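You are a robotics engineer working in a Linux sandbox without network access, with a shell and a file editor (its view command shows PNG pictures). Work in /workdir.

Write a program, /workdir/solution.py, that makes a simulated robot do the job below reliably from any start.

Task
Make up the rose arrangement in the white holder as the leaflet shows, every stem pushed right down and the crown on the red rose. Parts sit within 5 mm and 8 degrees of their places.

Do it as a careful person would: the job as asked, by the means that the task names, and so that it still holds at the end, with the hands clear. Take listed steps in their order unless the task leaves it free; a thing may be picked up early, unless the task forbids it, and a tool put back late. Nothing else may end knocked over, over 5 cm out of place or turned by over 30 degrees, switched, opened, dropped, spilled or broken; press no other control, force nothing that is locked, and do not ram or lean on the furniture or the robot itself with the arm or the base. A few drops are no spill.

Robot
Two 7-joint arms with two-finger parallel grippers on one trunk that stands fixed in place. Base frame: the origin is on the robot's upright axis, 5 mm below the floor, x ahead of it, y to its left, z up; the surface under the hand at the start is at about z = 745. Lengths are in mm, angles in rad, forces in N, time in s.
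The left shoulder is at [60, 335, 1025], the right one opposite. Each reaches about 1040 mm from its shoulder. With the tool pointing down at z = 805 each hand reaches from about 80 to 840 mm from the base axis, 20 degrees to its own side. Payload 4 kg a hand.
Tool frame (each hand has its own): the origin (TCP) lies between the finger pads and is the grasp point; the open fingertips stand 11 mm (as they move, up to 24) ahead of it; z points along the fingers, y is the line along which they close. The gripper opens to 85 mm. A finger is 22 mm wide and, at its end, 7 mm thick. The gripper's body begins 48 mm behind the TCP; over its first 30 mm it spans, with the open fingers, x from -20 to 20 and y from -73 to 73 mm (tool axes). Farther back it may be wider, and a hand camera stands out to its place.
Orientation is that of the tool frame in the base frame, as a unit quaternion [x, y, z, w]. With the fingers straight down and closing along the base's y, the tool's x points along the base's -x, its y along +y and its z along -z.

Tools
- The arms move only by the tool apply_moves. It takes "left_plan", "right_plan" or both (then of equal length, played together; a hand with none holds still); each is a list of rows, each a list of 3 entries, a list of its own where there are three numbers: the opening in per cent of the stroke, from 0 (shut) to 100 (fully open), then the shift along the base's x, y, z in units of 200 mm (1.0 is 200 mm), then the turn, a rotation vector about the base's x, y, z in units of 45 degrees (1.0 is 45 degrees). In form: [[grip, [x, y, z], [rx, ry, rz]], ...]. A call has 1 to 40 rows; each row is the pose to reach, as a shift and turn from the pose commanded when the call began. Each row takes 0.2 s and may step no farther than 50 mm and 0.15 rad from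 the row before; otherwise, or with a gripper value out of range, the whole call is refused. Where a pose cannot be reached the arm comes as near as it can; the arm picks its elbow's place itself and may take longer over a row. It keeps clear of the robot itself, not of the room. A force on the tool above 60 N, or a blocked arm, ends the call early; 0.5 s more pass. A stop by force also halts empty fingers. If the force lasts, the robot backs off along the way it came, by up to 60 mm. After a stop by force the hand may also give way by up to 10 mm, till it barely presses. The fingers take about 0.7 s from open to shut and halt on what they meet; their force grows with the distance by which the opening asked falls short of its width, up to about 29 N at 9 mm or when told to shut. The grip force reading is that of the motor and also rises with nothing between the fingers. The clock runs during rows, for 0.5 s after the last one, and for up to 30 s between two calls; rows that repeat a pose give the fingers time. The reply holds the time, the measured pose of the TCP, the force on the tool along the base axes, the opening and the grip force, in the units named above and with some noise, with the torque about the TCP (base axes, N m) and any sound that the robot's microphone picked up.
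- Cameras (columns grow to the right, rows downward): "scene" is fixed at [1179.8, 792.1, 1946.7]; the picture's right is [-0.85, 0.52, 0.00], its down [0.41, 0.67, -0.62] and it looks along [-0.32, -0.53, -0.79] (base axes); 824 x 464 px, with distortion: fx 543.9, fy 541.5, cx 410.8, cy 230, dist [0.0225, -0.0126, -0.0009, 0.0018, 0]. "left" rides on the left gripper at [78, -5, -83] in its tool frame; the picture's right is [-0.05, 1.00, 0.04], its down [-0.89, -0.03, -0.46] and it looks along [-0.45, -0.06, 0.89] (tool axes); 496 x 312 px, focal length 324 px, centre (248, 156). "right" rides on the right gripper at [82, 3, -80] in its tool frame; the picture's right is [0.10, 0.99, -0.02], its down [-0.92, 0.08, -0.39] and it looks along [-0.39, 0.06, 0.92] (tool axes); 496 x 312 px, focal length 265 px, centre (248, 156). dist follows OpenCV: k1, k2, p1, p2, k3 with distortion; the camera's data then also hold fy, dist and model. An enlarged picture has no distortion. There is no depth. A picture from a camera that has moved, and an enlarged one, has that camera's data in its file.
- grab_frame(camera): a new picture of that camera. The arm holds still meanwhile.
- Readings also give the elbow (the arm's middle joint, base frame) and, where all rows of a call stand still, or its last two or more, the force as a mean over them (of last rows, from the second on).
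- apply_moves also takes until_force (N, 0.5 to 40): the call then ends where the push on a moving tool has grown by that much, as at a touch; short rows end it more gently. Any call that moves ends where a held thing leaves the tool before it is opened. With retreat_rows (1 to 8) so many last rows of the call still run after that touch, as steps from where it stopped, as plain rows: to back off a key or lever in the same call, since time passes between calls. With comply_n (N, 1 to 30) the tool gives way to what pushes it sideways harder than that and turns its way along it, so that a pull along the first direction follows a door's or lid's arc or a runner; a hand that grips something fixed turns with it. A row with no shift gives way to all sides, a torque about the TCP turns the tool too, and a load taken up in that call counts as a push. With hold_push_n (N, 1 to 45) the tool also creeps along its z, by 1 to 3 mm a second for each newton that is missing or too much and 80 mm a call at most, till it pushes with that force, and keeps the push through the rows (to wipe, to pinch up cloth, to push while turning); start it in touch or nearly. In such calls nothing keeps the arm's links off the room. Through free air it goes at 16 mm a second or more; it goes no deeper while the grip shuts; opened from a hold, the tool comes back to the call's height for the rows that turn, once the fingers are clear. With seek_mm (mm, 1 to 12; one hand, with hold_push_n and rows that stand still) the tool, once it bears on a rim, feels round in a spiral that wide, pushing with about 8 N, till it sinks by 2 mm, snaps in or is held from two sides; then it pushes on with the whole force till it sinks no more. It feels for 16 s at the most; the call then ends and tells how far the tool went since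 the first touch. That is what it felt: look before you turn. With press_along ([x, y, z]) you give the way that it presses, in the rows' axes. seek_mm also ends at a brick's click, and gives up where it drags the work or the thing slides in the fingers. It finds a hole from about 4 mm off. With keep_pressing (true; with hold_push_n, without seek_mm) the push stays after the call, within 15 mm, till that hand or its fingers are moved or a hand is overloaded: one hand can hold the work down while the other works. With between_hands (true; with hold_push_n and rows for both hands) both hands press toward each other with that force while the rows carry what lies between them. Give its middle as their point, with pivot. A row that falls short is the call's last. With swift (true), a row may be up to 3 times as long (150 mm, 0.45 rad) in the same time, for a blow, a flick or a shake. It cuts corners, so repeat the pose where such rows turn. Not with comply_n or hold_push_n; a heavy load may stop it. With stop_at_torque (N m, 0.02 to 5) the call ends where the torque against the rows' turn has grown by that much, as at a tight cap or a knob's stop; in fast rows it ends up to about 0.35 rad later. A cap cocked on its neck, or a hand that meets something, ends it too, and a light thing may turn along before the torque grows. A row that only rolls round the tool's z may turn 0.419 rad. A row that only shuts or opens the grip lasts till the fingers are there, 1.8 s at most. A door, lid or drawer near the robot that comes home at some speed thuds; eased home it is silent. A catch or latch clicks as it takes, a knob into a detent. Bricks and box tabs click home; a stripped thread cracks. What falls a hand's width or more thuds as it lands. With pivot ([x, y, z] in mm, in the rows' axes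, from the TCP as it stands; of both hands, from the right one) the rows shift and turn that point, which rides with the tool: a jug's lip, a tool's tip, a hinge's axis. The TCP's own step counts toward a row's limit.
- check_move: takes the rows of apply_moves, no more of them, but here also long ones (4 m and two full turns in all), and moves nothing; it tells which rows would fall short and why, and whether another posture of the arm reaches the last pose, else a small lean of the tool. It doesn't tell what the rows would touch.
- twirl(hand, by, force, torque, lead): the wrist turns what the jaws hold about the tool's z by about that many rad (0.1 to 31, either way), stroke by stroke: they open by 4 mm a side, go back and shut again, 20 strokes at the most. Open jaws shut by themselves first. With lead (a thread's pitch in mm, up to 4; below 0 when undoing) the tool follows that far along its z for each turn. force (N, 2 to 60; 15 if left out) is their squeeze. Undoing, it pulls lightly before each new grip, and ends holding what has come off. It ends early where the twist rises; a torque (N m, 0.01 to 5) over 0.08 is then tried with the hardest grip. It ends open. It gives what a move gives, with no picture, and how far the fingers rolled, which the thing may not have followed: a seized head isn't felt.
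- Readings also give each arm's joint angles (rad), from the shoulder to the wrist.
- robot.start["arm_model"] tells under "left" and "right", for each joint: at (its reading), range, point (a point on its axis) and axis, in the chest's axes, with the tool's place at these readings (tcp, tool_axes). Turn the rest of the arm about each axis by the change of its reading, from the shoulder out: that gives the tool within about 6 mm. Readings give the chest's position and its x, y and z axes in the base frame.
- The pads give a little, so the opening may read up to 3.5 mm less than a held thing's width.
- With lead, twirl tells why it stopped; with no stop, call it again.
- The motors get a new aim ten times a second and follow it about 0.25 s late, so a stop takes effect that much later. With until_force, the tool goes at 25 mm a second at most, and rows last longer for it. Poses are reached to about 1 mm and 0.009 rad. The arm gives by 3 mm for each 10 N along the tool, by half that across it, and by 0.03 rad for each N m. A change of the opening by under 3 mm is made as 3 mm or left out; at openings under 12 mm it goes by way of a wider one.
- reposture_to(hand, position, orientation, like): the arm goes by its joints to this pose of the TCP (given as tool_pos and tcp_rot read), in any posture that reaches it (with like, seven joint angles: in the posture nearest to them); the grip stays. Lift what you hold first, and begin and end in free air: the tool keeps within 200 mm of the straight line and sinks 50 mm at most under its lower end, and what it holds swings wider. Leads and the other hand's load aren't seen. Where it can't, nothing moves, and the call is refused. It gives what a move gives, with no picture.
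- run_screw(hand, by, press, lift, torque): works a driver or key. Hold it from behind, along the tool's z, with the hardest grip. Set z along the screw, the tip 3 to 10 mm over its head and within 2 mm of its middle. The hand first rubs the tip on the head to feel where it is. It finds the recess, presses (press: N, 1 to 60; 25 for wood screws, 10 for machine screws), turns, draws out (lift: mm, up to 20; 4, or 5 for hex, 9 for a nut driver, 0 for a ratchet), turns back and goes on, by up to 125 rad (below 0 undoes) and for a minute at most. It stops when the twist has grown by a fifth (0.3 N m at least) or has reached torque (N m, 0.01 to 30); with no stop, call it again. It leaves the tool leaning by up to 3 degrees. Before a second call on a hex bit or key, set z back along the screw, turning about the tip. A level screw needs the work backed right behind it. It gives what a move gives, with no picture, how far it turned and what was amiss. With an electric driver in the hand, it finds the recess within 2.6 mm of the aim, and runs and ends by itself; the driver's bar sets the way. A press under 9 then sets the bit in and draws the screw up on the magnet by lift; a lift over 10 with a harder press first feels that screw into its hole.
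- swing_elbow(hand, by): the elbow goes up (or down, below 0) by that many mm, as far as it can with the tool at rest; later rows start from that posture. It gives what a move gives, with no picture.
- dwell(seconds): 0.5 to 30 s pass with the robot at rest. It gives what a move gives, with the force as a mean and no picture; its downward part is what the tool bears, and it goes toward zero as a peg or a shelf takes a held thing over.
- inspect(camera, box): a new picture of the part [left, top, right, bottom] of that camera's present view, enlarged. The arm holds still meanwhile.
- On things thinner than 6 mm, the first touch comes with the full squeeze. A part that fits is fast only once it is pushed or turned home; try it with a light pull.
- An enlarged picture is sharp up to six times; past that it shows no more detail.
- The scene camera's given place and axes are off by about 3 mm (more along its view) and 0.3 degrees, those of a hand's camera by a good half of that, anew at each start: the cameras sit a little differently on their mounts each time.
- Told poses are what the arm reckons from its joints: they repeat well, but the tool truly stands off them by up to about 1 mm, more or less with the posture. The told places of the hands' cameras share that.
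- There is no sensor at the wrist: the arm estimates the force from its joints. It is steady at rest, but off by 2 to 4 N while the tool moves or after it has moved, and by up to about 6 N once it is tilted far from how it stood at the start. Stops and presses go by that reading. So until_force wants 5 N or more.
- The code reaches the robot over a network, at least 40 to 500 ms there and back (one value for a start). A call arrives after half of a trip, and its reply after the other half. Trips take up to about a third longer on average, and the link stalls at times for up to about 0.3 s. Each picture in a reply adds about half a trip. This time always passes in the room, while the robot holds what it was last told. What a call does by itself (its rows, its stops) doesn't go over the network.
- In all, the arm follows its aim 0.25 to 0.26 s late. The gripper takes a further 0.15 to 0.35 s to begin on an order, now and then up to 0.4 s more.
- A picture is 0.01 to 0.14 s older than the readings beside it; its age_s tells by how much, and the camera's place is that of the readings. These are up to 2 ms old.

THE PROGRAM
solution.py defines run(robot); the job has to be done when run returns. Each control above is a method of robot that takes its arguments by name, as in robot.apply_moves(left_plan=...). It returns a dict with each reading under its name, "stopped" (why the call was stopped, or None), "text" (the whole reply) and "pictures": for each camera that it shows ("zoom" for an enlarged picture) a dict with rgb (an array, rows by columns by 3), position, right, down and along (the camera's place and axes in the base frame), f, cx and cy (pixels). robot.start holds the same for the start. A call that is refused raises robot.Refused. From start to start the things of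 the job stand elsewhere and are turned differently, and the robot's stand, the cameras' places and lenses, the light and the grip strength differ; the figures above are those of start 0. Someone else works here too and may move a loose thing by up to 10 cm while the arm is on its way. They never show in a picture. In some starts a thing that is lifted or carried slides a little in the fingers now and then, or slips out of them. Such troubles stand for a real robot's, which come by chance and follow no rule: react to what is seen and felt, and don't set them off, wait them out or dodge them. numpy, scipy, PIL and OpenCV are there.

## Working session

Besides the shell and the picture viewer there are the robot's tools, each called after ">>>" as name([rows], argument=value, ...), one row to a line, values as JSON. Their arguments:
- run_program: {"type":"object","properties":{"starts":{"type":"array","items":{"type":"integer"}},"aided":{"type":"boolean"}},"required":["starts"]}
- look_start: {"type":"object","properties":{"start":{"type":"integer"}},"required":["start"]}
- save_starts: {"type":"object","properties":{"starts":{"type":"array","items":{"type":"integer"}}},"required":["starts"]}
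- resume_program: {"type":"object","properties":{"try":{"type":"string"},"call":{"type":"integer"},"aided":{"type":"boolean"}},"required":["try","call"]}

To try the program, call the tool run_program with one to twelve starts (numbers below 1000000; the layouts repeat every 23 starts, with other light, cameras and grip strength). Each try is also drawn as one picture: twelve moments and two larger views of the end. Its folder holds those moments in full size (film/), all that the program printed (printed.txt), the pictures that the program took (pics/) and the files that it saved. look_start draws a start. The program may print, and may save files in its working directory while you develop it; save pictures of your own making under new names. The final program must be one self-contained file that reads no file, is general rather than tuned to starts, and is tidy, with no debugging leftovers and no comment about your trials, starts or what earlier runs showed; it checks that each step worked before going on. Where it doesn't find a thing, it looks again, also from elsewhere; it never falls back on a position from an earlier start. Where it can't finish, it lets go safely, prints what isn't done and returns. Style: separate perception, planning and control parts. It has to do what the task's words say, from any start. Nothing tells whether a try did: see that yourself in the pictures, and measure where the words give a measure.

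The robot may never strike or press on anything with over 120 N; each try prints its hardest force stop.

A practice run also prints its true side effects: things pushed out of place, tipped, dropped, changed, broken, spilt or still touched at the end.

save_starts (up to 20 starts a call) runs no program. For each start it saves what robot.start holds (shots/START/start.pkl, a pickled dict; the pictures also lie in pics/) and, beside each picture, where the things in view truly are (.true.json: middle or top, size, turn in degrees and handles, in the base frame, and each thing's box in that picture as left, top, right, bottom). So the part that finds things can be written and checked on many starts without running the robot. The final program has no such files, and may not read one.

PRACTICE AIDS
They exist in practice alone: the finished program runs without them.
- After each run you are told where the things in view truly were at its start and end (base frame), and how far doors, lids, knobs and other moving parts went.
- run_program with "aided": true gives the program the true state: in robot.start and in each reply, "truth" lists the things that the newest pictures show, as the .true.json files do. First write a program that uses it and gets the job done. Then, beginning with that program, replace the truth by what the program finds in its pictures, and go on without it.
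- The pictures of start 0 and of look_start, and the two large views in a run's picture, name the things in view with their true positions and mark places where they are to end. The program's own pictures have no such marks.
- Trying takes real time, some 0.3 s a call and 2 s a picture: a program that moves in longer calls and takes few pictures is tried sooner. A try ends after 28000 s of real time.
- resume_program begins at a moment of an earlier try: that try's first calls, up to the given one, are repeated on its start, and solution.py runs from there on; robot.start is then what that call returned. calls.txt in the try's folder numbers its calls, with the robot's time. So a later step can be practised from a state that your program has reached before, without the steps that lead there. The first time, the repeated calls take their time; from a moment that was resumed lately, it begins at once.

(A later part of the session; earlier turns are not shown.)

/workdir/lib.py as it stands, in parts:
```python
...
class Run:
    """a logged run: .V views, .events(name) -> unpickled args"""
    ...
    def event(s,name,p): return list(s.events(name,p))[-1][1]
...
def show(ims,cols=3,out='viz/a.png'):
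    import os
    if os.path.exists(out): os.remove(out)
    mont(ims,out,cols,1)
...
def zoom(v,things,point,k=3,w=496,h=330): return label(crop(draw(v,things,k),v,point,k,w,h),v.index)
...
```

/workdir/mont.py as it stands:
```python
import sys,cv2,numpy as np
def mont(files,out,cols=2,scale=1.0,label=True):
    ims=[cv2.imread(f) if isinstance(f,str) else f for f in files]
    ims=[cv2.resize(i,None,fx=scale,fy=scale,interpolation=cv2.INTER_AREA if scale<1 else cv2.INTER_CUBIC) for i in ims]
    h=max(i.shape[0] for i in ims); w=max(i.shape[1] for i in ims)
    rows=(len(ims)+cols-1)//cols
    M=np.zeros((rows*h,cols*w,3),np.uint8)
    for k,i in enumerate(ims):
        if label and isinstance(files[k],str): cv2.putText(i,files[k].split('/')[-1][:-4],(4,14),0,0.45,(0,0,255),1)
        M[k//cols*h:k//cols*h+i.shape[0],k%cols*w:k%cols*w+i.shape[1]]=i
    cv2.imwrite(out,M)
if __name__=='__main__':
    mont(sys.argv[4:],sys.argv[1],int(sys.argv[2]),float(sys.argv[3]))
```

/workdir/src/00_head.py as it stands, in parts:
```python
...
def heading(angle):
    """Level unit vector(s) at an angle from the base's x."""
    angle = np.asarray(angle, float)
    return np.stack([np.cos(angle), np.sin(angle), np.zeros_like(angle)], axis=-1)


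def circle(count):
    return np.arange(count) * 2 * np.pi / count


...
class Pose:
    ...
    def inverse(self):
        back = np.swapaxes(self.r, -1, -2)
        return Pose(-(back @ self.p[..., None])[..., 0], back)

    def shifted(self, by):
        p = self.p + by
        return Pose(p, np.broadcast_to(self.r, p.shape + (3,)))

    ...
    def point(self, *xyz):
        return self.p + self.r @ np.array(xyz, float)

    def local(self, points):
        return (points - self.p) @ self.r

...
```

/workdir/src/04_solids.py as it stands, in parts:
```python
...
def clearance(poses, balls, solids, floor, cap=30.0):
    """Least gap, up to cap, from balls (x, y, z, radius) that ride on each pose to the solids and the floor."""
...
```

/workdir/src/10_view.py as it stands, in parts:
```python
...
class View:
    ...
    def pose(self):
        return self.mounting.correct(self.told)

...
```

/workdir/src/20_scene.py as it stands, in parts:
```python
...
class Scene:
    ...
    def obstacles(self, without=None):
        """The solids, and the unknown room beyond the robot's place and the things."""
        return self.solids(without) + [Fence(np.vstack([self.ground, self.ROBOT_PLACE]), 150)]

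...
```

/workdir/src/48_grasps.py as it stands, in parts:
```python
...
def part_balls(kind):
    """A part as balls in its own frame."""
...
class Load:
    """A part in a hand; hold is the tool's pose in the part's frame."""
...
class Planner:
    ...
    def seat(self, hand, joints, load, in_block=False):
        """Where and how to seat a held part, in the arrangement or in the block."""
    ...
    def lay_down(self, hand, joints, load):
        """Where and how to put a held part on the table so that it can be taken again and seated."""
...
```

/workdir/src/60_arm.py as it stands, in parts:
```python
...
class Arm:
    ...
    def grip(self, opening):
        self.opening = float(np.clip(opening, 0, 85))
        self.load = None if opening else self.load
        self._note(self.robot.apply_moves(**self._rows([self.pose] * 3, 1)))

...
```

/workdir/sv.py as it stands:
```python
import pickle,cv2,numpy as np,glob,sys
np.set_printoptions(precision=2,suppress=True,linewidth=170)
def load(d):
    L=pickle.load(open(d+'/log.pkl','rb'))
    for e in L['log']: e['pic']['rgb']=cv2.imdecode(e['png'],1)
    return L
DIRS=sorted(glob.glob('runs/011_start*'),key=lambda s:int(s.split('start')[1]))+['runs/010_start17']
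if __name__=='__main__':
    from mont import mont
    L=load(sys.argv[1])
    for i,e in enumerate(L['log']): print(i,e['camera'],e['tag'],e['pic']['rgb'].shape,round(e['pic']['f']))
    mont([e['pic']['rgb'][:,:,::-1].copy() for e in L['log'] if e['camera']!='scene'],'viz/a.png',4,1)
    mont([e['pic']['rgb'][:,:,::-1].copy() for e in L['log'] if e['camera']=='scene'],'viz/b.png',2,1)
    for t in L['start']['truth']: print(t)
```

```bash
cd /workdir && cat src/60_arm.py src/62_cameras.py src/64_lookout.py
```

```text
# ---------------------------------------------------------------- Control: the arms and the cameras

class Trouble(Exception):
    """A step didn't go as planned."""


class NoWay(Trouble):
    """An arm can't get to a pose; nothing has been touched."""


class Arm:
    """Moves one arm and keeps its latest readings."""

    ROW_TURN = 0.14

    def __init__(self, robot, hand, readings):
        self.robot, self.hand, self.readings = robot, hand, readings
        chest = Pose(readings["chest position"], np.array(readings["chest axes"]).T)
        self.kinematics, self.mounting = Kinematics(readings["arm_model"][hand], chest), Mounting()
        self.opening, self.load = min(self.width, 85.0), None

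    def _read(self, name):
        return np.array(self.readings[f"{self.hand}_{name}"], float)

    pose = property(lambda self: Pose(self._read("tool_pos") + self.mounting.drift, Rotation.from_quat(self._read("tcp_rot")).as_matrix()))
    joints = property(lambda self: self._read("joint angles"))
    width = property(lambda self: float(self._read("width")))
    balls = property(lambda self: np.vstack([hand_balls(self.width)] + ([self.load.balls()] if self.load else [])))
    part = property(lambda self: self.pose @ self.load.hold.inverse())

    def _note(self, reply):
        """Takes in a reply; gives why the call was stopped, if it was."""
        self.readings.update({key: value for key, value in reply.items() if key != "pictures"})
        if self.load and self.width < 0.8:
            name, self.load = self.load.kind.name, None
            raise Trouble(f"the {name} has slipped out of the {self.hand} hand")
        return reply["stopped"]

    def _rows(self, poses, step):
        """Rows that lead through the poses in steps that the robot takes."""
        start = last = self.pose
        rows = []
        for pose in poses:
            twist = turn_between(last.r, pose.r)
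            count = max(1, int(np.ceil(max(norm(pose.p - last.p) / step, norm(twist) / self.ROW_TURN))))
            for t in np.arange(1, count + 1) / count:
                shift = last.p + t * (pose.p - last.p) - start.p
                swing = turn_between(start.r, turn(t * twist) @ last.r)
                if rows and swing @ rows[-1][2] < -5:
                    swing = swing - 2 * np.pi * unit(swing)
                rows.append([self.opening / 0.85, (shift / 200).tolist(), (swing / (np.pi / 4)).tolist()])
            last = pose
        return {f"{self.hand}_plan": rows}

    def _in_reach(self, rows):
        return "fall short" not in self.robot.check_move(**rows)["text"]

    def _is_at(self, goal):
        return norm(self.pose.p - goal.p) < 6 and norm(turn_between(self.pose.r, goal.r)) < 0.05

    def grip(self, opening):
        self.opening = float(np.clip(opening, 0, 85))
        self.load = None if opening else self.load
        self._note(self.robot.apply_moves(**self._rows([self.pose] * 3, 1)))

    def let_go(self, opening):
        self.grip(opening)
        self.line(self.pose.shifted(-APPROACH * self.pose.z), 8)

    def push(self, goal, step, force):
        """Goes straight towards a pose till it meets that force, and doesn't stay pressing; gives how far short it is."""
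        rows = self._rows([goal], max(step, norm(goal.p - self.pose.p) / 39))
        if not self._in_reach(rows):
            raise NoWay(f"a pose is out of the {self.hand} arm's reach")
        stopped = self._note(self.robot.apply_moves(**rows, until_force=force))
        short = goal.p - self.pose.p
        if stopped and self.load:
            self.grip(0)
        elif not stopped and norm(short) > 2:
            self.line(self.pose.shifted(-0.85 * short), 2)
        return norm(short)

    def line(self, goal, step=20.0):
        """Goes straight through free air, as near to a pose as the arm can."""
        distance = norm(goal.p - self.pose.p)
        if distance > 0.3 or norm(turn_between(self.pose.r, goal.r)) > 0.006:
            self._unhindered(self._note(self.robot.apply_moves(**self._rows([goal], max(step, distance / 39)))))

    def _unhindered(self, stopped):
        if stopped:
            if self.load:
                self.grip(0)
            raise Trouble(f"the {self.hand} arm was stopped on its way: {stopped}")

    def _reposture(self, goal, posture, solids, floor):
        sweep = self.kinematics.forward(np.linspace(self.joints, posture, 15))[0]
        if clearance(sweep, self.balls, solids, floor - 30).min() < 8:
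            raise NoWay(f"the {self.hand} arm has no room to change its posture")
        try:
            self._unhindered(self._note(self.robot.reposture_to(
                hand=self.hand, position=(goal.p - self.mounting.drift).tolist(),
                orientation=Rotation.from_matrix(goal.r).as_quat().tolist(), like=posture.tolist())))
        except self.robot.Refused as refusal:
            raise NoWay(f"the {self.hand} arm can't change its posture: {refusal}") from None

    def _follow(self, path, postures, solids, floor):
        """Follows a planned route: by rows where the robot finds them in reach, else by its joints."""
        strides = np.maximum(norm(np.diff(path.p, axis=0)) / 45, norm(turn_between(path.r[:-1], path.r[1:])) / self.ROW_TURN)
        rows_before = np.concatenate([[0], np.cumsum(np.maximum(1, np.ceil(strides)))])
        done = 0
        while done < len(strides):
            end = max(done + 1, np.searchsorted(rows_before, rows_before[done] + 37) - 1)
            rows = self._rows([path[k] for k in range(done + 1, end + 1)], 45)
            if self._in_reach(rows):
                self._unhindered(self._note(self.robot.apply_moves(**rows)))
            else:
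                end = min(done + 8, len(strides))
                self._reposture(path[end], postures[end], solids, floor)
            if not self._is_at(path[end]):
                raise NoWay(f"the {self.hand} arm fell short on its way")
            done = end

    def travel(self, goal, posture, solids, floor):
        """Draws back into the open, goes round the solids and comes in to a pose, in about the given posture."""
        self.line(open_air(self.kinematics, self.pose, self.joints, self.balls, solids, floor)[0])
        over, posture = open_air(self.kinematics, goal, posture, self.balls, solids, floor)
        route = plan_route(self.kinematics, self.pose, self.joints, over, posture, self.balls, solids, floor)
        if route is None or route[2] < 8:
            raise NoWay(f"there is no clear way for the {self.hand} arm")
        self._follow(*route[:2], solids, floor)
        for lift in (0, 60, 120):
            options, cost = self.kinematics.postures(over.shifted(lift * UP))
            if norm(np.subtract(*self.kinematics.forward([self.joints, posture])[1])) > 130 and np.isfinite(cost).any():
                with suppress(NoWay):
                    self._reposture(over.shifted(lift * UP), options[np.argmin(cost + 9 * norm(options - posture))], solids, floor)
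                    self.line(over)
        if norm(goal.p - over.p) > 1 and self.push(goal, 5, 10) > 4:
            raise Trouble(f"the {self.hand} hand met something on its way")


class Cameras:
    """Takes pictures."""

    def __init__(self, robot, arms):
        self.robot, self.arms = robot, arms
        self.mountings = {hand: arms[hand].mounting for hand in HANDS} | {"scene": Mounting()}
        given = robot.start["pictures"]
        self.first = {name: self._view(given[name], name) if name in given else self.whole(name) for name in self.mountings}
        self.mounts = {hand: arms[hand].pose.inverse() @ self.first[hand].told for hand in HANDS}
        self.eye = self.first["scene"].told.p

    def _view(self, picture, camera, enlarged=False):
        return View(picture, self.mountings[camera], enlarged)

    def whole(self, camera):
        return self._view(self.robot.grab_frame(camera=camera)["pictures"][camera], camera)

    def close_up(self, camera, points, margin):
        """An enlarged picture that takes in the points and a margin (mm) round them."""
        lens = self.first[camera]
        told = self.arms[camera].pose @ self.mounts[camera] if camera in HANDS else lens.told
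        pixels, scale = lens.project(np.atleast_2d(points), lens.mounting.correct(told))
        low = np.clip((pixels - margin * scale[:, None]).min(axis=0), 0, lens.size - 40)
        high = np.clip((pixels + margin * scale[:, None]).max(axis=0), low + 40, lens.size)
        if np.max((high - low) / lens.size) > 0.9:
            return self.whole(camera)
        box = [int(value) for value in (*low, *high)]
        return self._view(self.robot.inspect(camera=camera, box=box)["pictures"]["zoom"], camera, True)


# ---------------------------------------------------------------- Control: getting about and looking

class Lookout:
    """Takes the hands from place to place, and keeps the scene up to date with their cameras."""

    def __init__(self, robot):
        readings = dict(robot.start)
        self.arms = {hand: Arm(robot, hand, readings) for hand in HANDS}
        self.cameras = Cameras(robot, self.arms)
        self.scene, self.parked = None, set()

    def _room(self, hand):
        """What an arm has to keep clear of. It stays high till the leaflet, the tallest thing, has been found."""
        beside = self.arms[other(hand)]
        solids = beside.kinematics.solids(beside.joints, 25)
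        if self.scene and self.scene.leaflet:
            return solids + self.scene.obstacles(), self.scene.table + (50 if self.scene.surveyed else 140)
        return solids, USUAL_TABLE + 305

    def travel(self, hand, goal, posture):
        self.parked.discard(hand)
        self.arms[hand].travel(goal, posture, *self._room(hand))

    def _travel_to_any(self, hand, goals):
        for goal, posture in goals:
            with suppress(NoWay):
                self.travel(hand, goal, posture)
                return True
        return False

    def park(self, hand):
        work = self.scene.ground if self.scene else np.array([[600, 0, USUAL_TABLE]])
        if hand not in self.parked and self._travel_to_any(hand, resting_poses(self.arms[hand].kinematics, work, self.cameras.eye)):
            self.parked.add(hand)

    def aim(self, hand, target, eyes, cost, roll=0.0):
        """Points a hand's camera at the target from the cheapest eye that it can get to; tells whether it could."""
        arm = self.arms[hand]
        return self._travel_to_any(hand, viewpoints(
            arm.kinematics, arm.joints, self.cameras.mounts[hand], arm.balls, target, eyes, cost, *self._room(hand), roll))

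    def nearer(self, point):
        """The hand that gets to a point more easily."""
        return min(HANDS, key=lambda hand: norm(point - self.arms[hand].kinematics.shoulder) + 150 * (hand in self.parked))

    def find_holder(self):
        """Finds the holder, learns the cameras' errors on it, and takes stock of the table."""
        views = list(self.cameras.first.values())
        for arm in self.arms.values():
            arm.grip(14)
        for angle in (0, 0.5, -0.5, 1, -1):
            for top in find_foam(views)[:2]:
                self.scene = Scene(Holder(top))
                overviews = self._calibrate()
                if overviews:
                    return self.survey(views=overviews)
            self.scene, target = None, 650 * heading(angle) + USUAL_TABLE * UP
            hand, eyes = self.nearer(target), eyes_around(target, [560], [60, 75])
            self.park(other(hand))
            self.aim(hand, target, eyes, norm(eyes) / 100)
            views = [self.cameras.whole(hand), self.cameras.whole("scene")]
        raise Trouble("the holder wasn't found")

    def _calibrate(self):
        """Looks at the foam's holes with all cameras. Gives the wide pictures, or nothing if the pictures disagree."""
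        scene, holder, sightings, overviews = self.scene, self.scene.holder, [], []

        def sight(camera, margin):
            sighting = Sighting(self.cameras.close_up(camera, holder.top, margin), holder, 45, 0.1 if sightings else np.pi / 3)
            if len(sighting.numbers) >= 6:
                sightings.append(sighting)
                holder.top, holder.yaw = sighting.top, sighting.yaw

        def hover(hand, offset, roll):
            eyes = eyes_around(holder.top, norm(offset) * np.array([1, 1.15, 1.3]), [45, 55, 65, 75, 85])
            return self.aim(hand, holder.top, eyes, norm(eyes - holder.top - offset) / 100, roll)

        first = other(self.nearer(holder.top))
        for hand in (first, other(first)):
            self.park(other(hand))
            side = bearing(self.arms[hand].kinematics.shoulder - holder.top)
            for sign in (-1, 1):
                if hover(hand, 130 * heading(side + sign) + 370 * UP, 1.2 * sign):
                    overviews.append(self.cameras.whole(hand))
                    sight(hand, 100)
            if sightings and not scene.leaflet:
                calibrate(holder, sightings, self.cameras.mountings)
                scene.find_fixtures(overviews + list(self.cameras.first.values()))
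            for sign in (1, -1):
                if scene.leaflet and hover(hand, 20 * heading(side) + 190 * UP, 1.2 * sign):
                    sight(hand, 78)
        self.park(other(first))
        sight("scene", 100)
        if len(sightings) < 3:
            return []
        calibrate(holder, sightings, self.cameras.mountings)
        scene.size_up()
        return overviews if all(norm(sighting.errors(holder).mean(axis=0)) < 2 for sighting in sightings) else []

    def survey(self, focus=None, views=(), rounds=3):
        """Looks over the table, most of all round the focus, till all parts are found or the rounds are over."""
        scene, aimed = self.scene, []
        views = [*views, self.cameras.close_up("scene", scene.holder.top, 480)]
        for round_number in range(rounds):
            while len(aimed) < 3 * (round_number + 1) or len(views) < 7 > len(aimed):
                target, eyes, cost = next_view(scene, views, aimed, focus)
                aimed.append(target)
                hand = self.nearer(target)
                self.park(other(hand))
                if self.aim(hand, target, eyes, cost):
                    views.append(self.cameras.whole(hand))
            if scene.take_stock(views):
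                return

    def view_holder(self, hand, elevation=75):
        """Pictures of the holder by the scene camera and, from above, by a hand's."""
        top = self.scene.holder.top + 30 * UP
        eyes = eyes_around(top, [270, 340, 420], [50, 62, 75, 85])
        ways = unit(eyes - top)
        cost = np.abs(np.degrees(np.arcsin(ways[:, 2])) - elevation) / 15 + norm(eyes - top) / 150 + 2 * ways @ unit(self.cameras.eye - top)
        cameras = [hand, "scene"] if self.aim(hand, top, eyes, cost) else ["scene"]
        return [self.cameras.close_up(camera, top, 135) for camera in cameras]

    def track_holder(self, hand):
        """Makes sure where the holder stands; gives the pictures that show it."""
        for elevation in (75, 85, 55):
            views = self.view_holder(hand, elevation)
            if self.scene.track_holder(views):
                return views
            self.scene.track_holder([self.cameras.whole(hand), self.cameras.close_up("scene", self.scene.holder.top, 240)])
        raise Trouble("the holder isn't where it was")
```

```bash
cd /workdir && cat src/66_florist.py exp/rec.py; cat lib.py; cat g.sh; cat t.py
```

```text
# ---------------------------------------------------------------- Control: the job

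class Florist:
    """Fills the places of the arrangement in the leaflet's order."""

    PATIENCE = 9  # setbacks after which it gives up

    def __init__(self, lookout):
        self.lookout, self.scene, self.arms, self.cameras = lookout, lookout.scene, lookout.arms, lookout.cameras
        self.planner = Planner(self.scene, {hand: arm.kinematics for hand, arm in self.arms.items()})
        self.arm, self.doubted = self.arms[lookout.nearer(self.scene.foot)], []

    def arrange(self):
        """Works till all is seated. After a setback it frees its hand and takes stock anew."""
        for setbacks in range(self.PATIENCE):
            try:
                if setbacks:
                    self._recover()
                while self.scene.next_kind():
                    self._transfer(self.scene.next_kind())
                return
            except Trouble as trouble:
                print(f"Setback: {trouble}.")

    def _recover(self):
        if self.arm.load:
            self._lay_down()
        focus = self.arm.pose.p
        self.lookout.track_holder(self.arm.hand)
        self.lookout.survey(focus)

    def _transfer(self, kind):
        """Takes a part of that kind and seats it, or lays it where it can be taken better."""
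        if not self.scene.spares(kind):
            raise Trouble(f"no {kind.name} is to be seen")
        pick = self.planner.pick(self.scene.spares(kind), {hand: 0.7 * (hand != self.arm.hand) for hand in HANDS})
        if pick is None:
            raise Trouble(f"there is no way to take a {kind.name}")
        self.arm = self.arms[pick.hand]
        if self._take(pick) and not (pick.direct and self._seat()):
            raise Trouble(f"the {kind.name} has to be laid down and taken anew")

    @contextmanager
    def _trying(self, tool):
        """Marks a tool pose as one to shun if the work at it goes wrong; goes on if it was only out of reach."""
        try:
            yield
        except Trouble as trouble:
            self.planner.failed[self.arm.hand].append(tool)
            if not isinstance(trouble, NoWay) or len(self.planner.failed[self.arm.hand]) % 6 == 0:
                raise

    def _take(self, pick):
        """Takes and lifts a part; tells whether it did, or whether the grasp has to be planned anew."""
        arm, thing, kind = self.arm, pick.thing, pick.thing.kind
        with self._trying(pick.tool):
            self.lookout.park(other(arm.hand))
            arm.grip(pick.grip.opening)
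            self.lookout.travel(arm.hand, pick.tool.shifted(-APPROACH * pick.tool.z), pick.posture)
            hold = thing.pose.inverse() @ pick.tool
            thing.pose = self._confirm(thing).pose
            shift = (thing.pose @ hold).point(0, 0, 10) - pick.tool.point(0, 0, 10)
            if norm(shift) > 5:
                raise NoWay(f"the {kind.name} lies a little elsewhere")
            tool = pick.tool.shifted(across(shift, UP))
            arm.line(tool.shifted(-0.7 * APPROACH * tool.z))
            if arm.push(tool, 4, 8) < 4:
                arm.grip(0)
            if arm.opening or not 0.3 * pick.grip.width < arm.width < pick.grip.width + 4:
                arm.let_go(pick.grip.opening)
                raise Trouble(f"the grasp on the {kind.name} failed")
            self.scene.loose.remove(thing)
            arm.load = Load(kind, pick.grip, hold)
            arm.line(arm.pose.shifted(pick.rise), 8)
        return arm.load is not None

    def _confirm(self, thing):
        """Looks once more at a part just before it is taken. A place that a new survey has borne out is trusted."""
        views = []
        for camera in (self.arm.hand, "scene"):
            views.append(self._close_up(camera, thing.kind, thing.pose))
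            found, clarity = find_again(thing, views)
            if clarity > 0.3:
                return found
        if any(norm(thing.middle - place) < 6 for place in self.doubted):
            return thing
        self.doubted.append(thing.middle)
        raise Trouble(f"the {thing.kind.name} isn't seen where it was")

    def _close_up(self, camera, kind, pose):
        return self.cameras.close_up(camera, pose.place([(0, 0, 0), (0, 0, kind.middle)]), kind.radius + 25)

    def _measure(self, put):
        """Finds how the part sits in the hand, with the other hand's camera if two pictures leave a doubt."""
        arm, load, helper = self.arm, self.arm.load, other(self.arm.hand)
        mount = self.cameras.mounts[arm.hand]
        self.lookout.travel(arm.hand, *self.planner.station(arm.hand, arm.pose, put, load, arm.balls, mount, self.cameras.eye))
        pads = arm.pose.shifted((fingertip_reach(arm.width) - 10) * arm.pose.z)
        views = [self._close_up(camera, load.kind, arm.part) for camera in (arm.hand, "scene")]
        pose, sure = find_held(views, [0.35, 0.9], load.kind, pads, arm.part)
        if not sure:
            target = pose.point(0, 0, 0.3 * load.kind.length)
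            blockers = self.scene.solids() + [solid for solid in arm.kinematics.solids(arm.joints, 5) if solid.distance(target) > 10]
            eye = views[support(load.kind.match, views, pose[None]).argmax()].pose.p
            if self.lookout.aim(helper, target, *side_views(target, eye, blockers, self.scene.solids())):
                views.append(self._close_up(helper, load.kind, arm.part))
                pose = find_held(views, [0.35, 0.9, 0.5], load.kind, pads, arm.part)[0]
            self.lookout.park(helper)
        load.hold = pose.inverse() @ arm.pose

    def _seat(self):
        """Puts the held part into a place of the arrangement; tells whether it could."""
        arm, kind = self.arm, self.arm.load.kind
        for _ in range(4):
            put = self.planner.seat(arm.hand, arm.joints, arm.load)
            if put is None:
                break
            with self._trying(put.tool):
                self._measure(put)
                put = self.planner.seat(arm.hand, arm.joints, arm.load)
                if put and self._insert(put):
                    self._check(kind, put.place)
                    return True
        return False

    def _insert(self, put):
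        """Lowers the part into its place and lets go; tells whether it went in."""
        arm, scene, load = self.arm, self.scene, self.arm.load
        depth = scene.depth(put.place)
        tool_in_seat = scene.seat(put.place).inverse() @ put.tool.shifted(-put.short * UP)
        hover = put.tool.shifted((depth + 18 - put.short) * UP)
        self.lookout.travel(arm.hand, hover, put.posture)
        views = [self.cameras.whole(arm.hand), self.cameras.close_up("scene", scene.holder.top, 150)]
        if not scene.track_holder(views):
            raise Trouble("the holder isn't seen where it was")
        home = scene.seat(put.place) @ tool_in_seat
        if norm(across(home.p - hover.p, UP)) > 6:
            return False
        arm.line(home.shifted((depth + 8) * UP), 5)
        arm.line(home.shifted((depth + 6) * UP), 5)
        arm.push(home.shifted((put.short or -3) * UP), 2, 7)
        left = arm.pose.p[2] - home.p[2]
        if left > 0.65 * depth:
            arm.line(hover, 8)
            return False
        arm.let_go(load.grip.release)
        if left > 3 and load.kind.stem:
            self._press(scene.seat(put.place).point(0, 0, load.kind.length))
        return True

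    def _lay_down(self):
        arm = self.arm
        for _ in range(4):
            put = self.planner.lay_down(arm.hand, arm.joints, arm.load)
            if put:
                with self._trying(put.tool):
                    self.lookout.travel(arm.hand, put.tool.shifted(25 * UP), put.posture)
                    arm.push(put.tool.shifted(-3 * UP), 2, 6)
                    return arm.let_go(arm.load.grip.opening)
        raise Trouble(f"there is no place to lay the {arm.load.kind.name} down")

    def _press(self, top):
        """Pushes a stem right down with the shut fingertips."""
        arm = self.arm
        put = self.planner.press(arm.hand, arm.joints, top)
        if put:
            arm.grip(0)
            self.lookout.travel(arm.hand, put.tool.shifted(45 * UP), put.posture)
            arm.push(put.tool.shifted(-3 * UP), 2, 7)
            arm.line(put.tool.shifted(45 * UP))

    def _check(self, kind, place):
        """Looks whether a part sits in its place."""
        views = self.lookout.track_holder(self.arm.hand)
        if not self.scene.check_place(views, kind, place):
            raise Trouble(f"the {kind.name} isn't seen in its place")


def run(robot):
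    lookout = Lookout(robot)
    try:
        lookout.find_holder()
        Florist(lookout).arrange()
        for hand in HANDS:
            lookout.park(hand)
    except Trouble as trouble:
        print(f"Stopped: {trouble}.")
    scene = lookout.scene
    missing = [f"{len(scene.open_places(kind))} x {kind.name}" for kind in scene.steps if scene.open_places(kind)] if scene else ["all"]
    print(f"Not done: {', '.join(missing)}." if missing else "The arrangement is complete.")

# ======== development logging only
import pickle, time, sys, traceback
np.set_printoptions(precision=1,suppress=True,linewidth=200)
LOG=[]; EV=[]; T0=time.time(); G={}
def say(*a): print('[%4d|%4d|c%d|p%d]'%(time.time()-T0,G.get('time',0),G.get('calls',0),len(LOG)),*a,file=open('log.txt','a'))
def _record(self,picture,camera,enlarged=False,_old=Cameras._view):
    rd=self.arms['left'].readings; f=sys._getframe(); names=[]
    while f: names.append(f.f_code.co_name); f=f.f_back
    names=[n for n in names if n not in ('_record','whole','close_up','_close_up','<listcomp>','<dictcomp>','w')]
    LOG.append(dict(pic={k:v for k,v in picture.items() if k!='rgb'},png=cv2.imencode('.jpg',np.ascontiguousarray(picture['rgb']),[cv2.IMWRITE_JPEG_QUALITY,100,cv2.IMWRITE_JPEG_SAMPLING_FACTOR,cv2.IMWRITE_JPEG_SAMPLING_FACTOR_444])[1],camera=camera,enlarged=enlarged,tag=names[0],
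       truth=G.get('truth'),rd={k:v for k,v in rd.items() if k.startswith(('left_','right_','time'))}))
    v=_old(self,picture,camera,enlarged); v.index=len(LOG)-1; G['mountings']=self.mountings; return v
Cameras._view=_record
class _P(pickle.Pickler):
    def persistent_id(self,o):
        if isinstance(o,View): return ('view',o.index)
        if isinstance(o,type) and o.__name__ in globals() and globals()[o.__name__] is o and o.__module__==Pose.__module__: return ('class',o.__name__)
def snap(o):
    import io; b=io.BytesIO(); _P(b).dump(o); return b.getvalue()
def event(name,*a): EV.append((name,len(LOG),G.get('calls',0),snap(a)))
def vs_truth(kind,pose):
    c=pose.point(0,0,kind.length/2); C=[t for t in G.get('truth') or [] if kind.name.split()[0] in t['name']]
    if not C: return ''
    t=min(C,key=lambda t:norm(t['centre']-c))
    return 'ERR %s tilt %.1f/%d'%(c-t['centre'],np.degrees(angle_between(pose.z,UP)),t['tilt'])+(' yaw %.0f'%np.degrees(wrap(bearing(pose.x)-np.radians(t['yaw']),np.pi)) if kind.name=='butterfly' else '')
def hook(owner,name,after=None,before=None):
    old=owner[name] if isinstance(owner,dict) else getattr(owner,name)
    def w(*a,**k):
        if before: before(*a,**k)
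        r=old(*a,**k)
        if after: after(r,*a,**k)
        return r
    if isinstance(owner,dict): owner[name]=w
    else: setattr(owner,name,w)
def lean(h): return np.degrees(np.arctan2(-h.r[2,0],-h.r[2,2]))
def tdesc(t): return '%s%s(%d,%d,%d t%d|%d/%d)'%(t.kind.name[:3],'^' if t.stands else '',*t.middle,np.degrees(angle_between(t.pose.z,UP)),t.best*100,t.second*100)
for _n in ('take_stock','track_holder','check_place','review'):
    if hasattr(Scene,_n): hook(Scene,_n,before=lambda *a,_n=_n,**k:event(_n,*a))
for _n in ('find_held','find_again'): hook(globals(),_n,before=lambda *a,_n=_n:event(_n,*a))
for _n in ('pick','seat','lay_down'): hook(Planner,_n,before=lambda *a,_n=_n,**k:event(_n,*a))
hook(Scene,'take_stock',lambda r,s,v:say('stock',bool(r),len(v),' '.join(tdesc(t) for t in s.fixtures[:2]+s.loose)))
hook(Scene,'track_holder',lambda r,s,v:say('  holder',r,s.holder.top,'%.1f'%np.degrees(s.holder.yaw),*[(t['centre'][:2],t['yaw']) for t in G.get('truth') or [] if 'holder' in t['name']]))
if hasattr(Scene,'check_place'): hook(Scene,'check_place',lambda r,s,v,k,p:say('CHECK',k.name,p,r,*((tdesc(s.seated[p]),vs_truth(k,s.seated[p].pose),'| seat',vs_truth(k,s.seat(p))) if r else (vs_truth(k,s.seat(p)),))))
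hook(globals(),'find_again',lambda r,t,v:say('  again',tdesc(r[0]),'%.2f'%r[1],'moved',r[0].middle-t.middle,vs_truth(t.kind,r[0].pose)))
hook(globals(),'measure_stem',lambda r,*a:G.update(doubt='%.1f/%.1f'%(r[1],np.degrees(r[2]))))
hook(globals(),'find_held',lambda r,v,tr,k,p,e:say('  held',len(v),r[1],G.pop('doubt',''),'tip moved',p.local(r[0].p)-p.local(e.p),'swung %.1f'%np.degrees(angle_between(r[0].z,e.z)),vs_truth(k,r[0])))
hook(globals(),'calibrate',lambda r,h,s,m:say('calib',len(s),h.top,'%.1f %.3f'%(np.degrees(h.yaw),h.scale),'max %.2f'%max(norm(x.errors(h).mean(axis=0)) for x in s)))
hook(Planner,'pick',lambda r,*a,**k:say('PICK',r and '%s %s cost %.1f lean %d w%d direct %s'%(r.hand,tdesc(r.thing),r.cost,lean(r.thing.pose.inverse()@r.tool),r.grip.opening,r.direct)))
hook(Planner,'seat',lambda r,*a:say('  seat',r and (r.place,r.short)))
hook(Planner,'lay_down',lambda r,*a:say('  LAY',r and r.tool.p))
hook(Arm,'push',lambda r,a,g,s,f:(r>1.5 or s<4) and say('  push left %.1f'%r,'F',a._read('ft_force'),'w',a.width))
hook(Arm,'grip',lambda r,a,o:o==0 and say('  shut',a.width))
hook(Trouble,'__init__',lambda r,t,*a:say('  !',type(t).__name__,*a))
class _Robot:
    def __init__(s,r): s.r=r; s.start=r.start; s.Refused=r.Refused; G['truth']=r.start.get('truth')
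    def __getattr__(s,n):
        def call(**k):
            G['calls']=G.get('calls',0)+1; r=getattr(s.r,n)(**k); G.update({x:r[x] for x in ('time','truth') if x in r})
            snd=[(x,r[x]) for x in r if 'sound' in x or 'heard' in x]
            if n=='reposture_to': say('  reposture')
            if snd or r['stopped'] and 'until_force' not in k: say('  STOP',r['stopped'],snd)
            elif r['stopped'] and r['stopped'][:25] not in G.setdefault('seen',set()): G['seen'].add(r['stopped'][:25]); say('  stop',r['stopped'])
            return r
        return call
def run(robot,_run=run):
    import builtins; globals()['print']=lambda *a,**k:builtins.print(*a,**k) if k or not a[0].startswith('Setback') else say(*a)
    try: _run(_Robot(robot))
    except Exception: say(traceback.format_exc()); print('CRASH')
    finally:
        try:
            if G.get('truth'): G['truth']=robot.grab_frame(camera='scene')['truth']
        except Exception: pass
        say('END'); pickle.dump(dict(start={k:v for k,v in robot.start.items() if k!='pictures'},end=G.get('truth'),log=LOG,events=EV,mountings=snap(G.get('mountings'))),open('log.pkl','wb'))
import glob as _g
for _f in sorted(_g.glob('/workdir/src/*.py')): exec(compile(open(_f).read(),_f,'exec'))
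from sv import load,DIRS
from mont import mont
import sys,time,pickle
def views_of(L):
    M={n:Mounting() for n in HANDS+('scene',)}
    V=[]
    for e in L['log']:
        v=View(e['pic'],M[e['camera']],abs(e['pic']['f']-L['start']['pictures'][e['camera']]['f'])>1); v.tag=e['tag']; v.rd=e['rd']; v.camera=e['camera']; V.append(v)
    return V,M
def truth(L,n): return [t for t in L['start']['truth'] if n in t['name']]
def bgr(v): return v.rgb[:,:,::-1].copy()
def grey(m): return cv2.cvtColor((np.clip(np.nan_to_num(m),0,1)*255).astype(np.uint8),cv2.COLOR_GRAY2BGR)
def survey(d):
    L=load(d); V,M=views_of(L); ho=truth(L,'holder')[0]
    H=Holder(np.array([*ho['centre'][:2],844.])+[15,-15,0]); S=[]
    for v in V:
        if v.project(H.top)[1]<1.2 or not v.shows(H.top): continue
        s=Sighting(v,H,45,0.1 if S else np.pi/3)
        if len(s.numbers)>=6: S.append(s); H.top,H.yaw=s.top,s.yaw
    calibrate(H,S,M); return L,V,H
def dots(im,v,pts,c=(0,0,255),r=1,k=1):
    for p in v.project(np.reshape(pts,(-1,3)))[0]:
        if np.abs(p).max()<5000: cv2.circle(im,tuple(((p*k+(k-1)/2)*16).round().astype(int)),int(r*16),c,-1,cv2.LINE_AA,4)
def draw(v,things,k=1):
    im=cv2.resize(bgr(v),None,fx=k,fy=k,interpolation=cv2.INTER_CUBIC)
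    for t in things:
        if t is None: continue
        for s in t.solids():
            if isinstance(s,Lathe):
                if isinstance(t.kind,Frill): dots(im,v,t.pose.place(t.kind.radius*heading(circle(40))+t.kind.middle*UP),(0,0,255),1,k)
                else: dots(im,v,outline(v,s.pose[None],s.section,24)[0],(255,0,0) if 'red' in t.kind.name else (0,0,255),1,k)
            elif isinstance(s,Rod): dots(im,v,np.linspace(s.a,s.b,4),(255,0,255),1,k)
            else: dots(im,v,s.pose.place(np.array(np.meshgrid(*[[-1,1]]*3)).reshape(3,-1).T*s.half),(255,0,0),1.5,k)
    return im
def compare(L,things):
    T=[t for t in L['start']['truth'] if 'holder' not in t['name'] and any(w in t['name'] for w in ('rose','butterfly','crown','frill','stem block'))]; out=[]
    for t in things:
        if t is None: out.append('NONE'); continue
        if t.kind.name=='leaflet': continue
        c=t.pose.point(0,0,t.kind.half[2] if t.kind.name=='block' else t.kind.length/2); C=[x for x in T if t.kind.name.split()[0] in x['name']]
        x=min(C,key=lambda x:norm(x['centre']-c)) if C else None
        if x is None or norm(x['centre']-c)>15: out.append('EXTRA %s %s'%(t.kind.name,c.round())); continue
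        T.remove(x); out.append('%s%.1f/%d'%(t.kind.name[:3],norm(x['centre']-c),np.degrees(angle_between(t.pose.z,UP))-x['tilt']))
    return ' '.join(out+['MISSING %s %s t%d'%(x['name'],x['centre'],x['tilt']) for x in T])
import io
class Run:
    """a logged run: .V views, .events(name) -> unpickled args"""
    def __init__(s,d):
        if not d.startswith('runs/'): d='runs/'+d.replace('_','_start')
        s.d=d; s.L=pickle.load(open(d+'/log.pkl','rb')); s.cache={}; s.M=s.un(s.L['mountings'])
        if not hasattr(s.M['left'],'casts'):
            for m in s.M.values(): m.casts={False:[],True:[]}
            f0={}
            for i,e in enumerate(s.L['log']):
                e['enlarged']=abs(f0.setdefault(e['camera'],e['pic']['f'])-e['pic']['f'])>1
                if i<30: s.view(i)
    def view(s,i):
        if i not in s.cache:
            if len(s.cache)>40: s.cache.clear()
            e=s.L['log'][i]; v=View(dict(e['pic'],rgb=cv2.imdecode(e['png'],1)),s.M[e['camera']],e['enlarged']); v.tag,v.rd,v.camera,v.truth,v.index=e['tag'],e['rd'],e['camera'],e['truth'],i; s.cache[i]=v
        return s.cache[i]
    def un(s,b):
        class U(pickle.Unpickler):
            def persistent_load(u,p): return s.view(p[1]) if p[0]=='view' else globals()[p[1]]
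        return U(io.BytesIO(b)).load()
    def events(s,name,p=None):
        for n,pi,c,b in s.L['events']:
            if n==name and (p is None or pi in np.atleast_1d(p)): yield pi,s.un(b)
    def event(s,name,p): return list(s.events(name,p))[-1][1]
def label(im,t): cv2.putText(im,str(t),(4,16),0,0.55,(0,0,255),1,cv2.LINE_AA); return im
def fitw(im,w=496,h=330):
    k=min(w/im.shape[1],h/im.shape[0]); return cv2.resize(im,None,fx=k,fy=k,interpolation=cv2.INTER_AREA)
def show(ims,cols=3,out='viz/a.png'):
    import os
    if os.path.exists(out): os.remove(out)
    mont(ims,out,cols,1)
def true_err(v,kind,pose):
    c=pose.point(0,0,kind.length/2); C=[t for t in v.truth or [] if kind.name.split()[0] in t['name']]
    if not C: return np.full(3,np.nan),np.nan
    t=min(C,key=lambda t:norm(t['centre']-c)); return c-t['centre'],np.degrees(angle_between(pose.z,UP))-t['tilt']
def judge(T):
    """offsets of true middles from the true places"""
    g=lambda n:[t for t in T if n in t['name']]
    if not g('holder'): return 'no holder'
    ho=g('holder')[0]; H=Holder(np.array([*ho['centre'][:2],ho['foot_top_z'][1]],float)); H.scale=s=ho['size'][0]/180; H.yaw=np.radians(ho['yaw']); S=Scene(H); out=[]
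    for n,k in (('frill',S.frill),('cream',S.cream),('red stem',S.red),('butterfly',S.butterfly),('crown',S.crown)):
        for t in g(n):
            if norm((t['centre']-H.top)[:2])>110: continue
            P=[H.holes[p]-H.DEPTH*s*UP if k.stem else S.foot+71*s*UP if p=='frill' else H.top+(113.7-43.3-14)*s*UP for p in S.steps[k]]
            E=[t['centre']-p-k.length/2*UP for p in P]; j=np.argmin(norm(E))
            out.append('%s%.1f/%d'%(n[:3],norm(E[j]),t['tilt'])+('y%d'%round(np.degrees(wrap(np.radians(t['yaw'])-H.yaw-H.ANGLES[S.steps[k][j]]-np.pi/2,np.pi))) if k is S.butterfly else ''))
    return ' '.join(out)
def crop(im,v,point,k,w=496,h=330):
    c=(v.project(point)[0]*k).astype(int).clip(0,np.array(im.shape[1::-1])); B=cv2.copyMakeBorder(im,600,600,600,600,0); return B[c[1]+600-h//2:c[1]+600+h//2,c[0]+600-w//2:c[0]+600+w//2].copy()
def zoom(v,things,point,k=3,w=496,h=330): return label(crop(draw(v,things,k),v,point,k,w,h),v.index)
def tone(v,point,t,k=3,w=496,h=330,g=1): return crop(cv2.resize(grey(v.tones[...,t]*g),None,fx=k,fy=k),v,point,k,w,h)
#!/bin/bash
# g.sh RUN starts... : troubles only, deduplicated
r=$1; shift
for s in "$@"; do echo "=== $s $(tail -1 runs/${r}_start$s/log.txt | cut -c1-30)"; grep -E " ! |LAY|STOP|Stopped|Not done|Error|TRUE" runs/${r}_start$s/log.txt | sed -E 's/^\[ *[0-9]+\| *([0-9]+)\|(c[0-9]+)\|(p[0-9]+)\] +/\2 \3 /' | awk '{k=$0; sub(/^c[0-9]+ p[0-9]+ /,"",k); if(n[k]++<3) print}' | cut -c1-150; done
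from lib import *
np.set_printoptions(legacy="1.25",precision=1,suppress=True,linewidth=200)
for r,p in (('013_46',76),('013_67',92),('013_54',136)):
    R=Run(r); P,things,hc=R.event('pick',p); s=P.scene; t=things[0]
    for f in (P.pick,P.shove):
        t0=time.time(); k=f(things,hc); print(r,f.__name__,k and (k.hand,round(k.cost,1),k.direct,k.grip.opening,'at',k.tool.point(0,0,20)-t.middle,'z',k.tool.z,'y',k.tool.y,k.rise),'%.1fs'%(time.time()-t0))
        if k and f==P.pick:
            s.loose.remove(t); load=Load(t.kind,k.grip,t.pose.inverse()@k.tool); t0=time.time()
            for u in (P.seat(k.hand,k.posture,load),P.seat(k.hand,k.posture,load,True),P.lay_down(k.hand,k.posture,load)): print('   ',u and (u.place,u.short,u.tool.p,u.tool.z),'%.1fs'%(time.time()-t0))
            s.loose.append(t)
R=Run('013_49'); P,*a=R.event('lay_down',44); u=P.lay_down(*a); print(u and (u.tool.p,u.tool.z))
```

```bash
cd /workdir && cat > t.py <<'EOF'
from lib import *
np.set_printoptions(legacy="1.25",precision=1,suppress=True,linewidth=200)
for r,p in (('013_67',92),('013_54',136),('013_46',76)):
    R=Run(r); P,things,hc=R.event('pick',p); s=P.scene; t=things[0]
    print([(x.kind.name,x.stands,s.block.pose.local(x.middle).round()) for x in s.loose])
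    if r=='013_67': s.loose=[x for x in s.loose if x.stands or x.kind.name!='butterfly']
    for f in (P.pick,P.shove):
        t0=time.time(); k=f(things,hc); print(r,f.__name__,k and (k.hand,round(k.cost,1),k.direct,k.grip.opening,'at',k.tool.point(0,0,20)-t.middle,'z',k.tool.z,'y',k.tool.y,k.rise),'%.1fs'%(time.time()-t0))
        if k and f==P.pick:
            s.loose.remove(t); load=Load(t.kind,k.grip,t.pose.inverse()@k.tool); t0=time.time()
            for u in (P.seat(k.hand,k.posture,load),P.seat(k.hand,k.posture,load,True),P.lay_down(k.hand,k.posture,load)): print('   ',u and (u.place,u.short,u.tool.p,u.tool.z),'%.1fs'%(time.time()-t0))
            s.loose.append(t)
EOF
python3 t.py 2>&1 | head -40; cat t_check.py
```

```text
[('red rose', True, array([ 77., -27., 101.])), ('crown', False, array([-188., -259.,   10.])), ('cream rose', False, array([-122.,    6.,   23.])), ('butterfly', True, array([-63., 105., 127.])), ('butterfly', True, array([  3.,  93., 127.])), ('butterfly', False, array([-137.,  -21.,    5.]))]
013_67 pick None 0.2s
013_67 shove None 4.8s
[('crown', False, array([-450., -107.,   10.])), ('butterfly', False, array([-145., -138.,    3.]))]
013_54 pick ('left', 12.4, False, 19.0, 'at', array([-31.4,  19. ,  10.2]), 'z', array([-0.3,  0.1, -0.9]), 'y', array([ 0.5,  0.9, -0. ]), array([ 0.,  0., 60.])) 0.0s
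    None 0.1s
    ((-37.26383423535947, -89.7481078062883, 6.088175734227744), 0, array([406.7, 121.4, 838.9]), array([ 0.5,  0.8, -0.3])) 0.1s
    None 0.1s
013_54 shove ('right', -8.4, False, 14, 'at', array([-20.9, -36.2,   4.6]), 'z', array([ 0.,  0., -1.]), 'y', array([ 0.9, -0.5,  0. ]), array([38. , 65.8,  0. ])) 6.1s
[('butterfly', True, array([-67., 103., 121.])), ('red rose', True, array([ 71., -19.,  96.])), ('cream rose', False, array([-178.,  -14.,   28.])), ('crown', False, array([-438.,  -91.,   10.])), ('butterfly', True, array([  1., 103., 122.])), ('butterfly', True, array([ 68., 103., 122.]))]
013_46 pick ('right', 18.5, False, 54.5309801334698, 'at', array([ 0.6,  4.5, -7.7]), 'z', array([ 0.1,  0.5, -0.9]), 'y', array([ 1. , -0.3, -0.1]), array([-11.1, -19.3,  55.7])) 0.2s
    None 0.7s
    None 0.7s
    (None, 0.0, array([ 435.3, -168.7,  778. ]), array([-0.4,  0. , -0.9])) 0.7s
013_46 shove ('right', -4.4, False, 14, 'at', array([-35.8,  17.6,  -1.7]), 'z', array([ 0.6,  0.3, -0.7]), 'y', array([ 0.4, -0.9, -0.1]), array([117.8, -68. ,   0. ])) 9.8s
from lib import *
np.set_printoptions(precision=1,suppress=True,linewidth=200)
def aabb(k,p):
    P=p.place(np.vstack([np.insert(k.WING,1,0,axis=1)*k.length/134.5*[s,1,1] for s in (1,-1)]+[2.3*heading(circle(8))])); return (P.min(0)+P.max(0))/2
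E=[]
for r in sys.argv[1:]:
    R=Run(r); o=[]
    for p,(s,V,kind,place) in R.events('check_place'):
        if kind.name!='butterfly': continue
        kind=Butterfly(s.holder.scale); t=fit_standing(V,kind,s.seat(place),None,True); c=aabb(kind,t.pose)
        T=min([x for v in V for x in v.truth if 'butterfly' in x['name']],key=lambda x:norm(x['centre']-c))
        y=np.degrees(wrap(bearing(t.pose.x)-np.radians(T['yaw']),np.pi)); E.append([*(c-T['centre']),y,np.degrees(angle_between(t.pose.z,UP))-T['tilt']])
        o.append('%s y%.0f t%.1f/%d m%d/%d'%(c-T['centre'],y,np.degrees(angle_between(t.pose.z,UP)),T['tilt'],100*t.best,100*t.second))
    print(r,' | '.join(o))
print(np.mean(E,axis=0),np.std(E,axis=0))
```

View /workdir/start0/pics/000_scene.png

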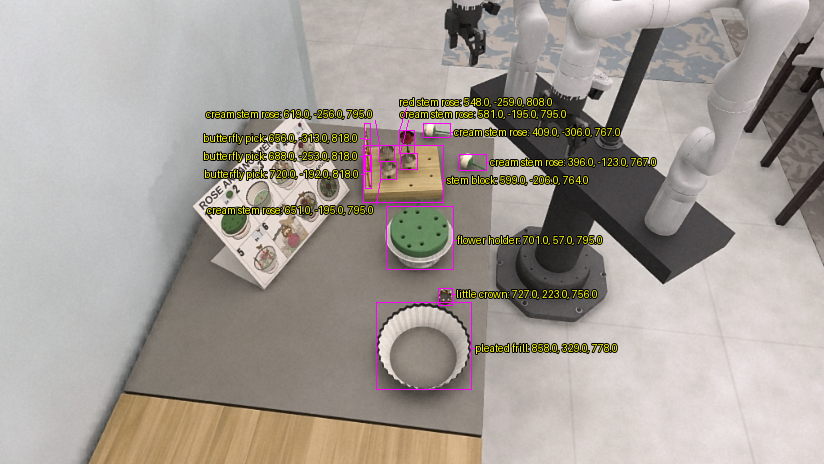

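```bash
cd /workdir && cat > t2.py <<'EOF'
from lib import *
np.set_printoptions(legacy="1.25",precision=1,suppress=True,linewidth=200)
R=Run('013_67'); P,things,hc=R.event('pick',92); s=P.scene; t=things[0]
s.loose=[x for x in s.loose if x.stands or x.kind.name!='butterfly']
B=s.block.pose
print('rose tip',B.local(t.pose.p),'mid',B.local(t.middle),'holder',B.local(s.foot),'leaflet',B.local(s.leaflet.pose.p),'half',s.block.kind.half, 'shoulders',[B.local(k.shoulder) for k in P.kinematics.values()])
print(clearance(t.pose[None],part_balls(t.kind),s.obstacles(t),-np.inf))
for way in heading(circle(24)):
    strokes=np.outer(range(0,141,10),way); gaps=clearance(t.pose.shifted(strokes),part_balls(t.kind),s.obstacles(t),-np.inf)
    print((way@B.r).round(2),gaps)
ims=[zoom(v,[t,s.block]+list(s.seated.values()),t.middle,1.5) for v in t.views[:6]]
show(ims,3)
EOF
python3 t2.py | head -40
```

```text
rose tip [-112.   -61.8   23.6] mid [-122.3    6.4   22.7] holder [-249.9  -38.9    0. ] leaflet [-307.1  307.8  276.4] half [ 99.  118.8  19.8] shoulders [array([ 155.3, -722.3,  284.6]), array([ 465.9, -140.1,  284.6])]
[0.1]
[-0.9  0.5  0. ] [  0.1   8.9  17.8  19.1  14.8  11.1   8.2   6.3   5.3   2.2  -3.5  -8.  -11.  -12.2 -11.4]
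[-1.   0.2  0. ] [  0.1   9.9  19.6  13.4   6.5   0.5  -4.   -5.7  -8.7  -9.8 -15.6 -15.6 -15.6 -15.6 -15.6]
[-1. -0.  0.] [  0.1  10.1  17.9   9.3   0.9  -5.2  -8.7  -9.5 -14.1 -20.4 -25.5 -28.9 -30.3 -30.6 -29.2]
[-1.  -0.3  0. ] [  0.1   9.7  16.9   7.5  -1.5  -5.8  -9.2 -13.9 -23.2 -32.2 -35.6 -35.6 -35.6 -35.6 -35.6]
[-0.8 -0.5  0. ] [  0.1   8.6  17.1   8.2  -0.6  -5.7  -9.  -11.4 -19.7 -27.4 -32.2 -35.1 -35.6 -35.6 -35.6]
[-0.7 -0.7  0. ] [  0.1   7.   13.8  11.3   3.7  -2.8  -5.7  -8.8  -9.3  -9.9 -12.9 -14.3 -14.8 -15.4 -14.2]
[-0.5 -0.9  0. ] [ 0.1  4.8  9.5 14.3 10.9  6.1  2.2 -0.7 -2.6 -3.4 -3.4 -2.6 -0.9  1.9  5.8]
[-0.2 -1.   0. ] [ 0.1  2.4  4.7  6.9  9.2 11.5 13.7 16.  16.6 17.9 20.1 23.1 26.8 29.6 30. ]
[ 0. -1.  0.] [ 0.1 -0.2 -0.5 -0.9 -1.2 -1.5 -1.9 -2.2 -2.5 -2.9 -3.2 -3.5 -3.9 -3.6  3. ]
[ 0.3 -1.   0. ] [  0.1  -2.8  -5.7  -8.6 -11.5 -14.4 -17.3 -20.2 -23.1 -26.  -28.8 -28.8 -24.1 -23.6 -15.2]
[ 0.5 -0.8  0. ] [  0.1  -5.2 -10.4 -15.7 -21.  -26.3 -28.8 -28.8 -28.8 -28.8 -29.  -29.  -29.  -28.6 -28.1]
[ 0.7 -0.7  0. ] [  0.1  -7.2 -14.5 -21.8 -28.8 -28.8 -28.8 -28.8 -29.  -29.  -29.  -29.  -29.  -29.  -29. ]
[ 0.9 -0.5  0. ] [  0.1  -8.7 -17.5 -26.3 -28.8 -28.8 -29.  -29.  -29.  -29.  -29.  -29.  -29.  -29.  -29. ]
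[ 1.  -0.2  0. ] [  0.1  -9.6 -19.4 -28.8 -28.8 -28.8 -29.  -29.  -29.  -29.  -29.  -29.  -29.  -29.  -29. ]
[1. 0. 0.] [  0.1  -9.9 -19.9 -28.8 -28.8 -28.8 -29.  -29.  -29.  -29.  -29.  -29.  -29.  -29.  -29. ]
[1.  0.3 0. ] [  0.1  -9.4 -19.  -28.6 -28.8 -28.8 -29.  -29.  -29.  -29.  -29.  -29.  -29.  -29.  -29. ]
[0.8 0.5 0. ] [  0.1  -8.4 -16.9 -25.3 -28.8 -28.8 -28.8 -29.  -29.  -29.  -29.  -29.  -29.  -29.  -29. ]
[0.7 0.7 0. ] [  0.1  -6.7 -13.5 -20.4 -27.2 -28.8 -28.8 -28.8 -29.  -29.  -29.  -29.  -29.  -29.  -23.8]
[0.5 0.9 0. ] [  0.1  -4.6  -9.3 -14.  -18.7 -23.4 -28.1 -28.8 -28.8 -28.8 -28.8 -29.  -20.2 -19.2 -19. ]
[0.2 1.  0. ] [  0.1  -2.1  -4.4  -6.7  -8.9 -11.2 -13.5 -15.7 -18.  -20.3 -22.5 -16.1 -16.3 -18.6 -18.8]
[-0.  1.  0.] [ 0.1  0.5  0.8  1.1  1.4  1.8  2.1  2.4  2.8  3.1  3.4  3.8  6.6 11.4  2.7]
[-0.3  1.   0. ] [ 0.1  3.   5.9  8.8 11.8 14.7 17.6 20.5 23.4 26.3 29.2 30.  22.  13.5  4.9]
[-0.5  0.8  0. ] [ 0.1  5.4 10.7 16.  21.3 26.5 30.  29.8 28.6 28.2 28.6 29.8 30.  23.1 15.3]
[-0.7  0.7  0. ] [ 0.1  7.4 14.7 22.  24.1 23.3 20.  16.5 14.2 13.1 12.7 12.7 12.7 12.8 13.2]
```

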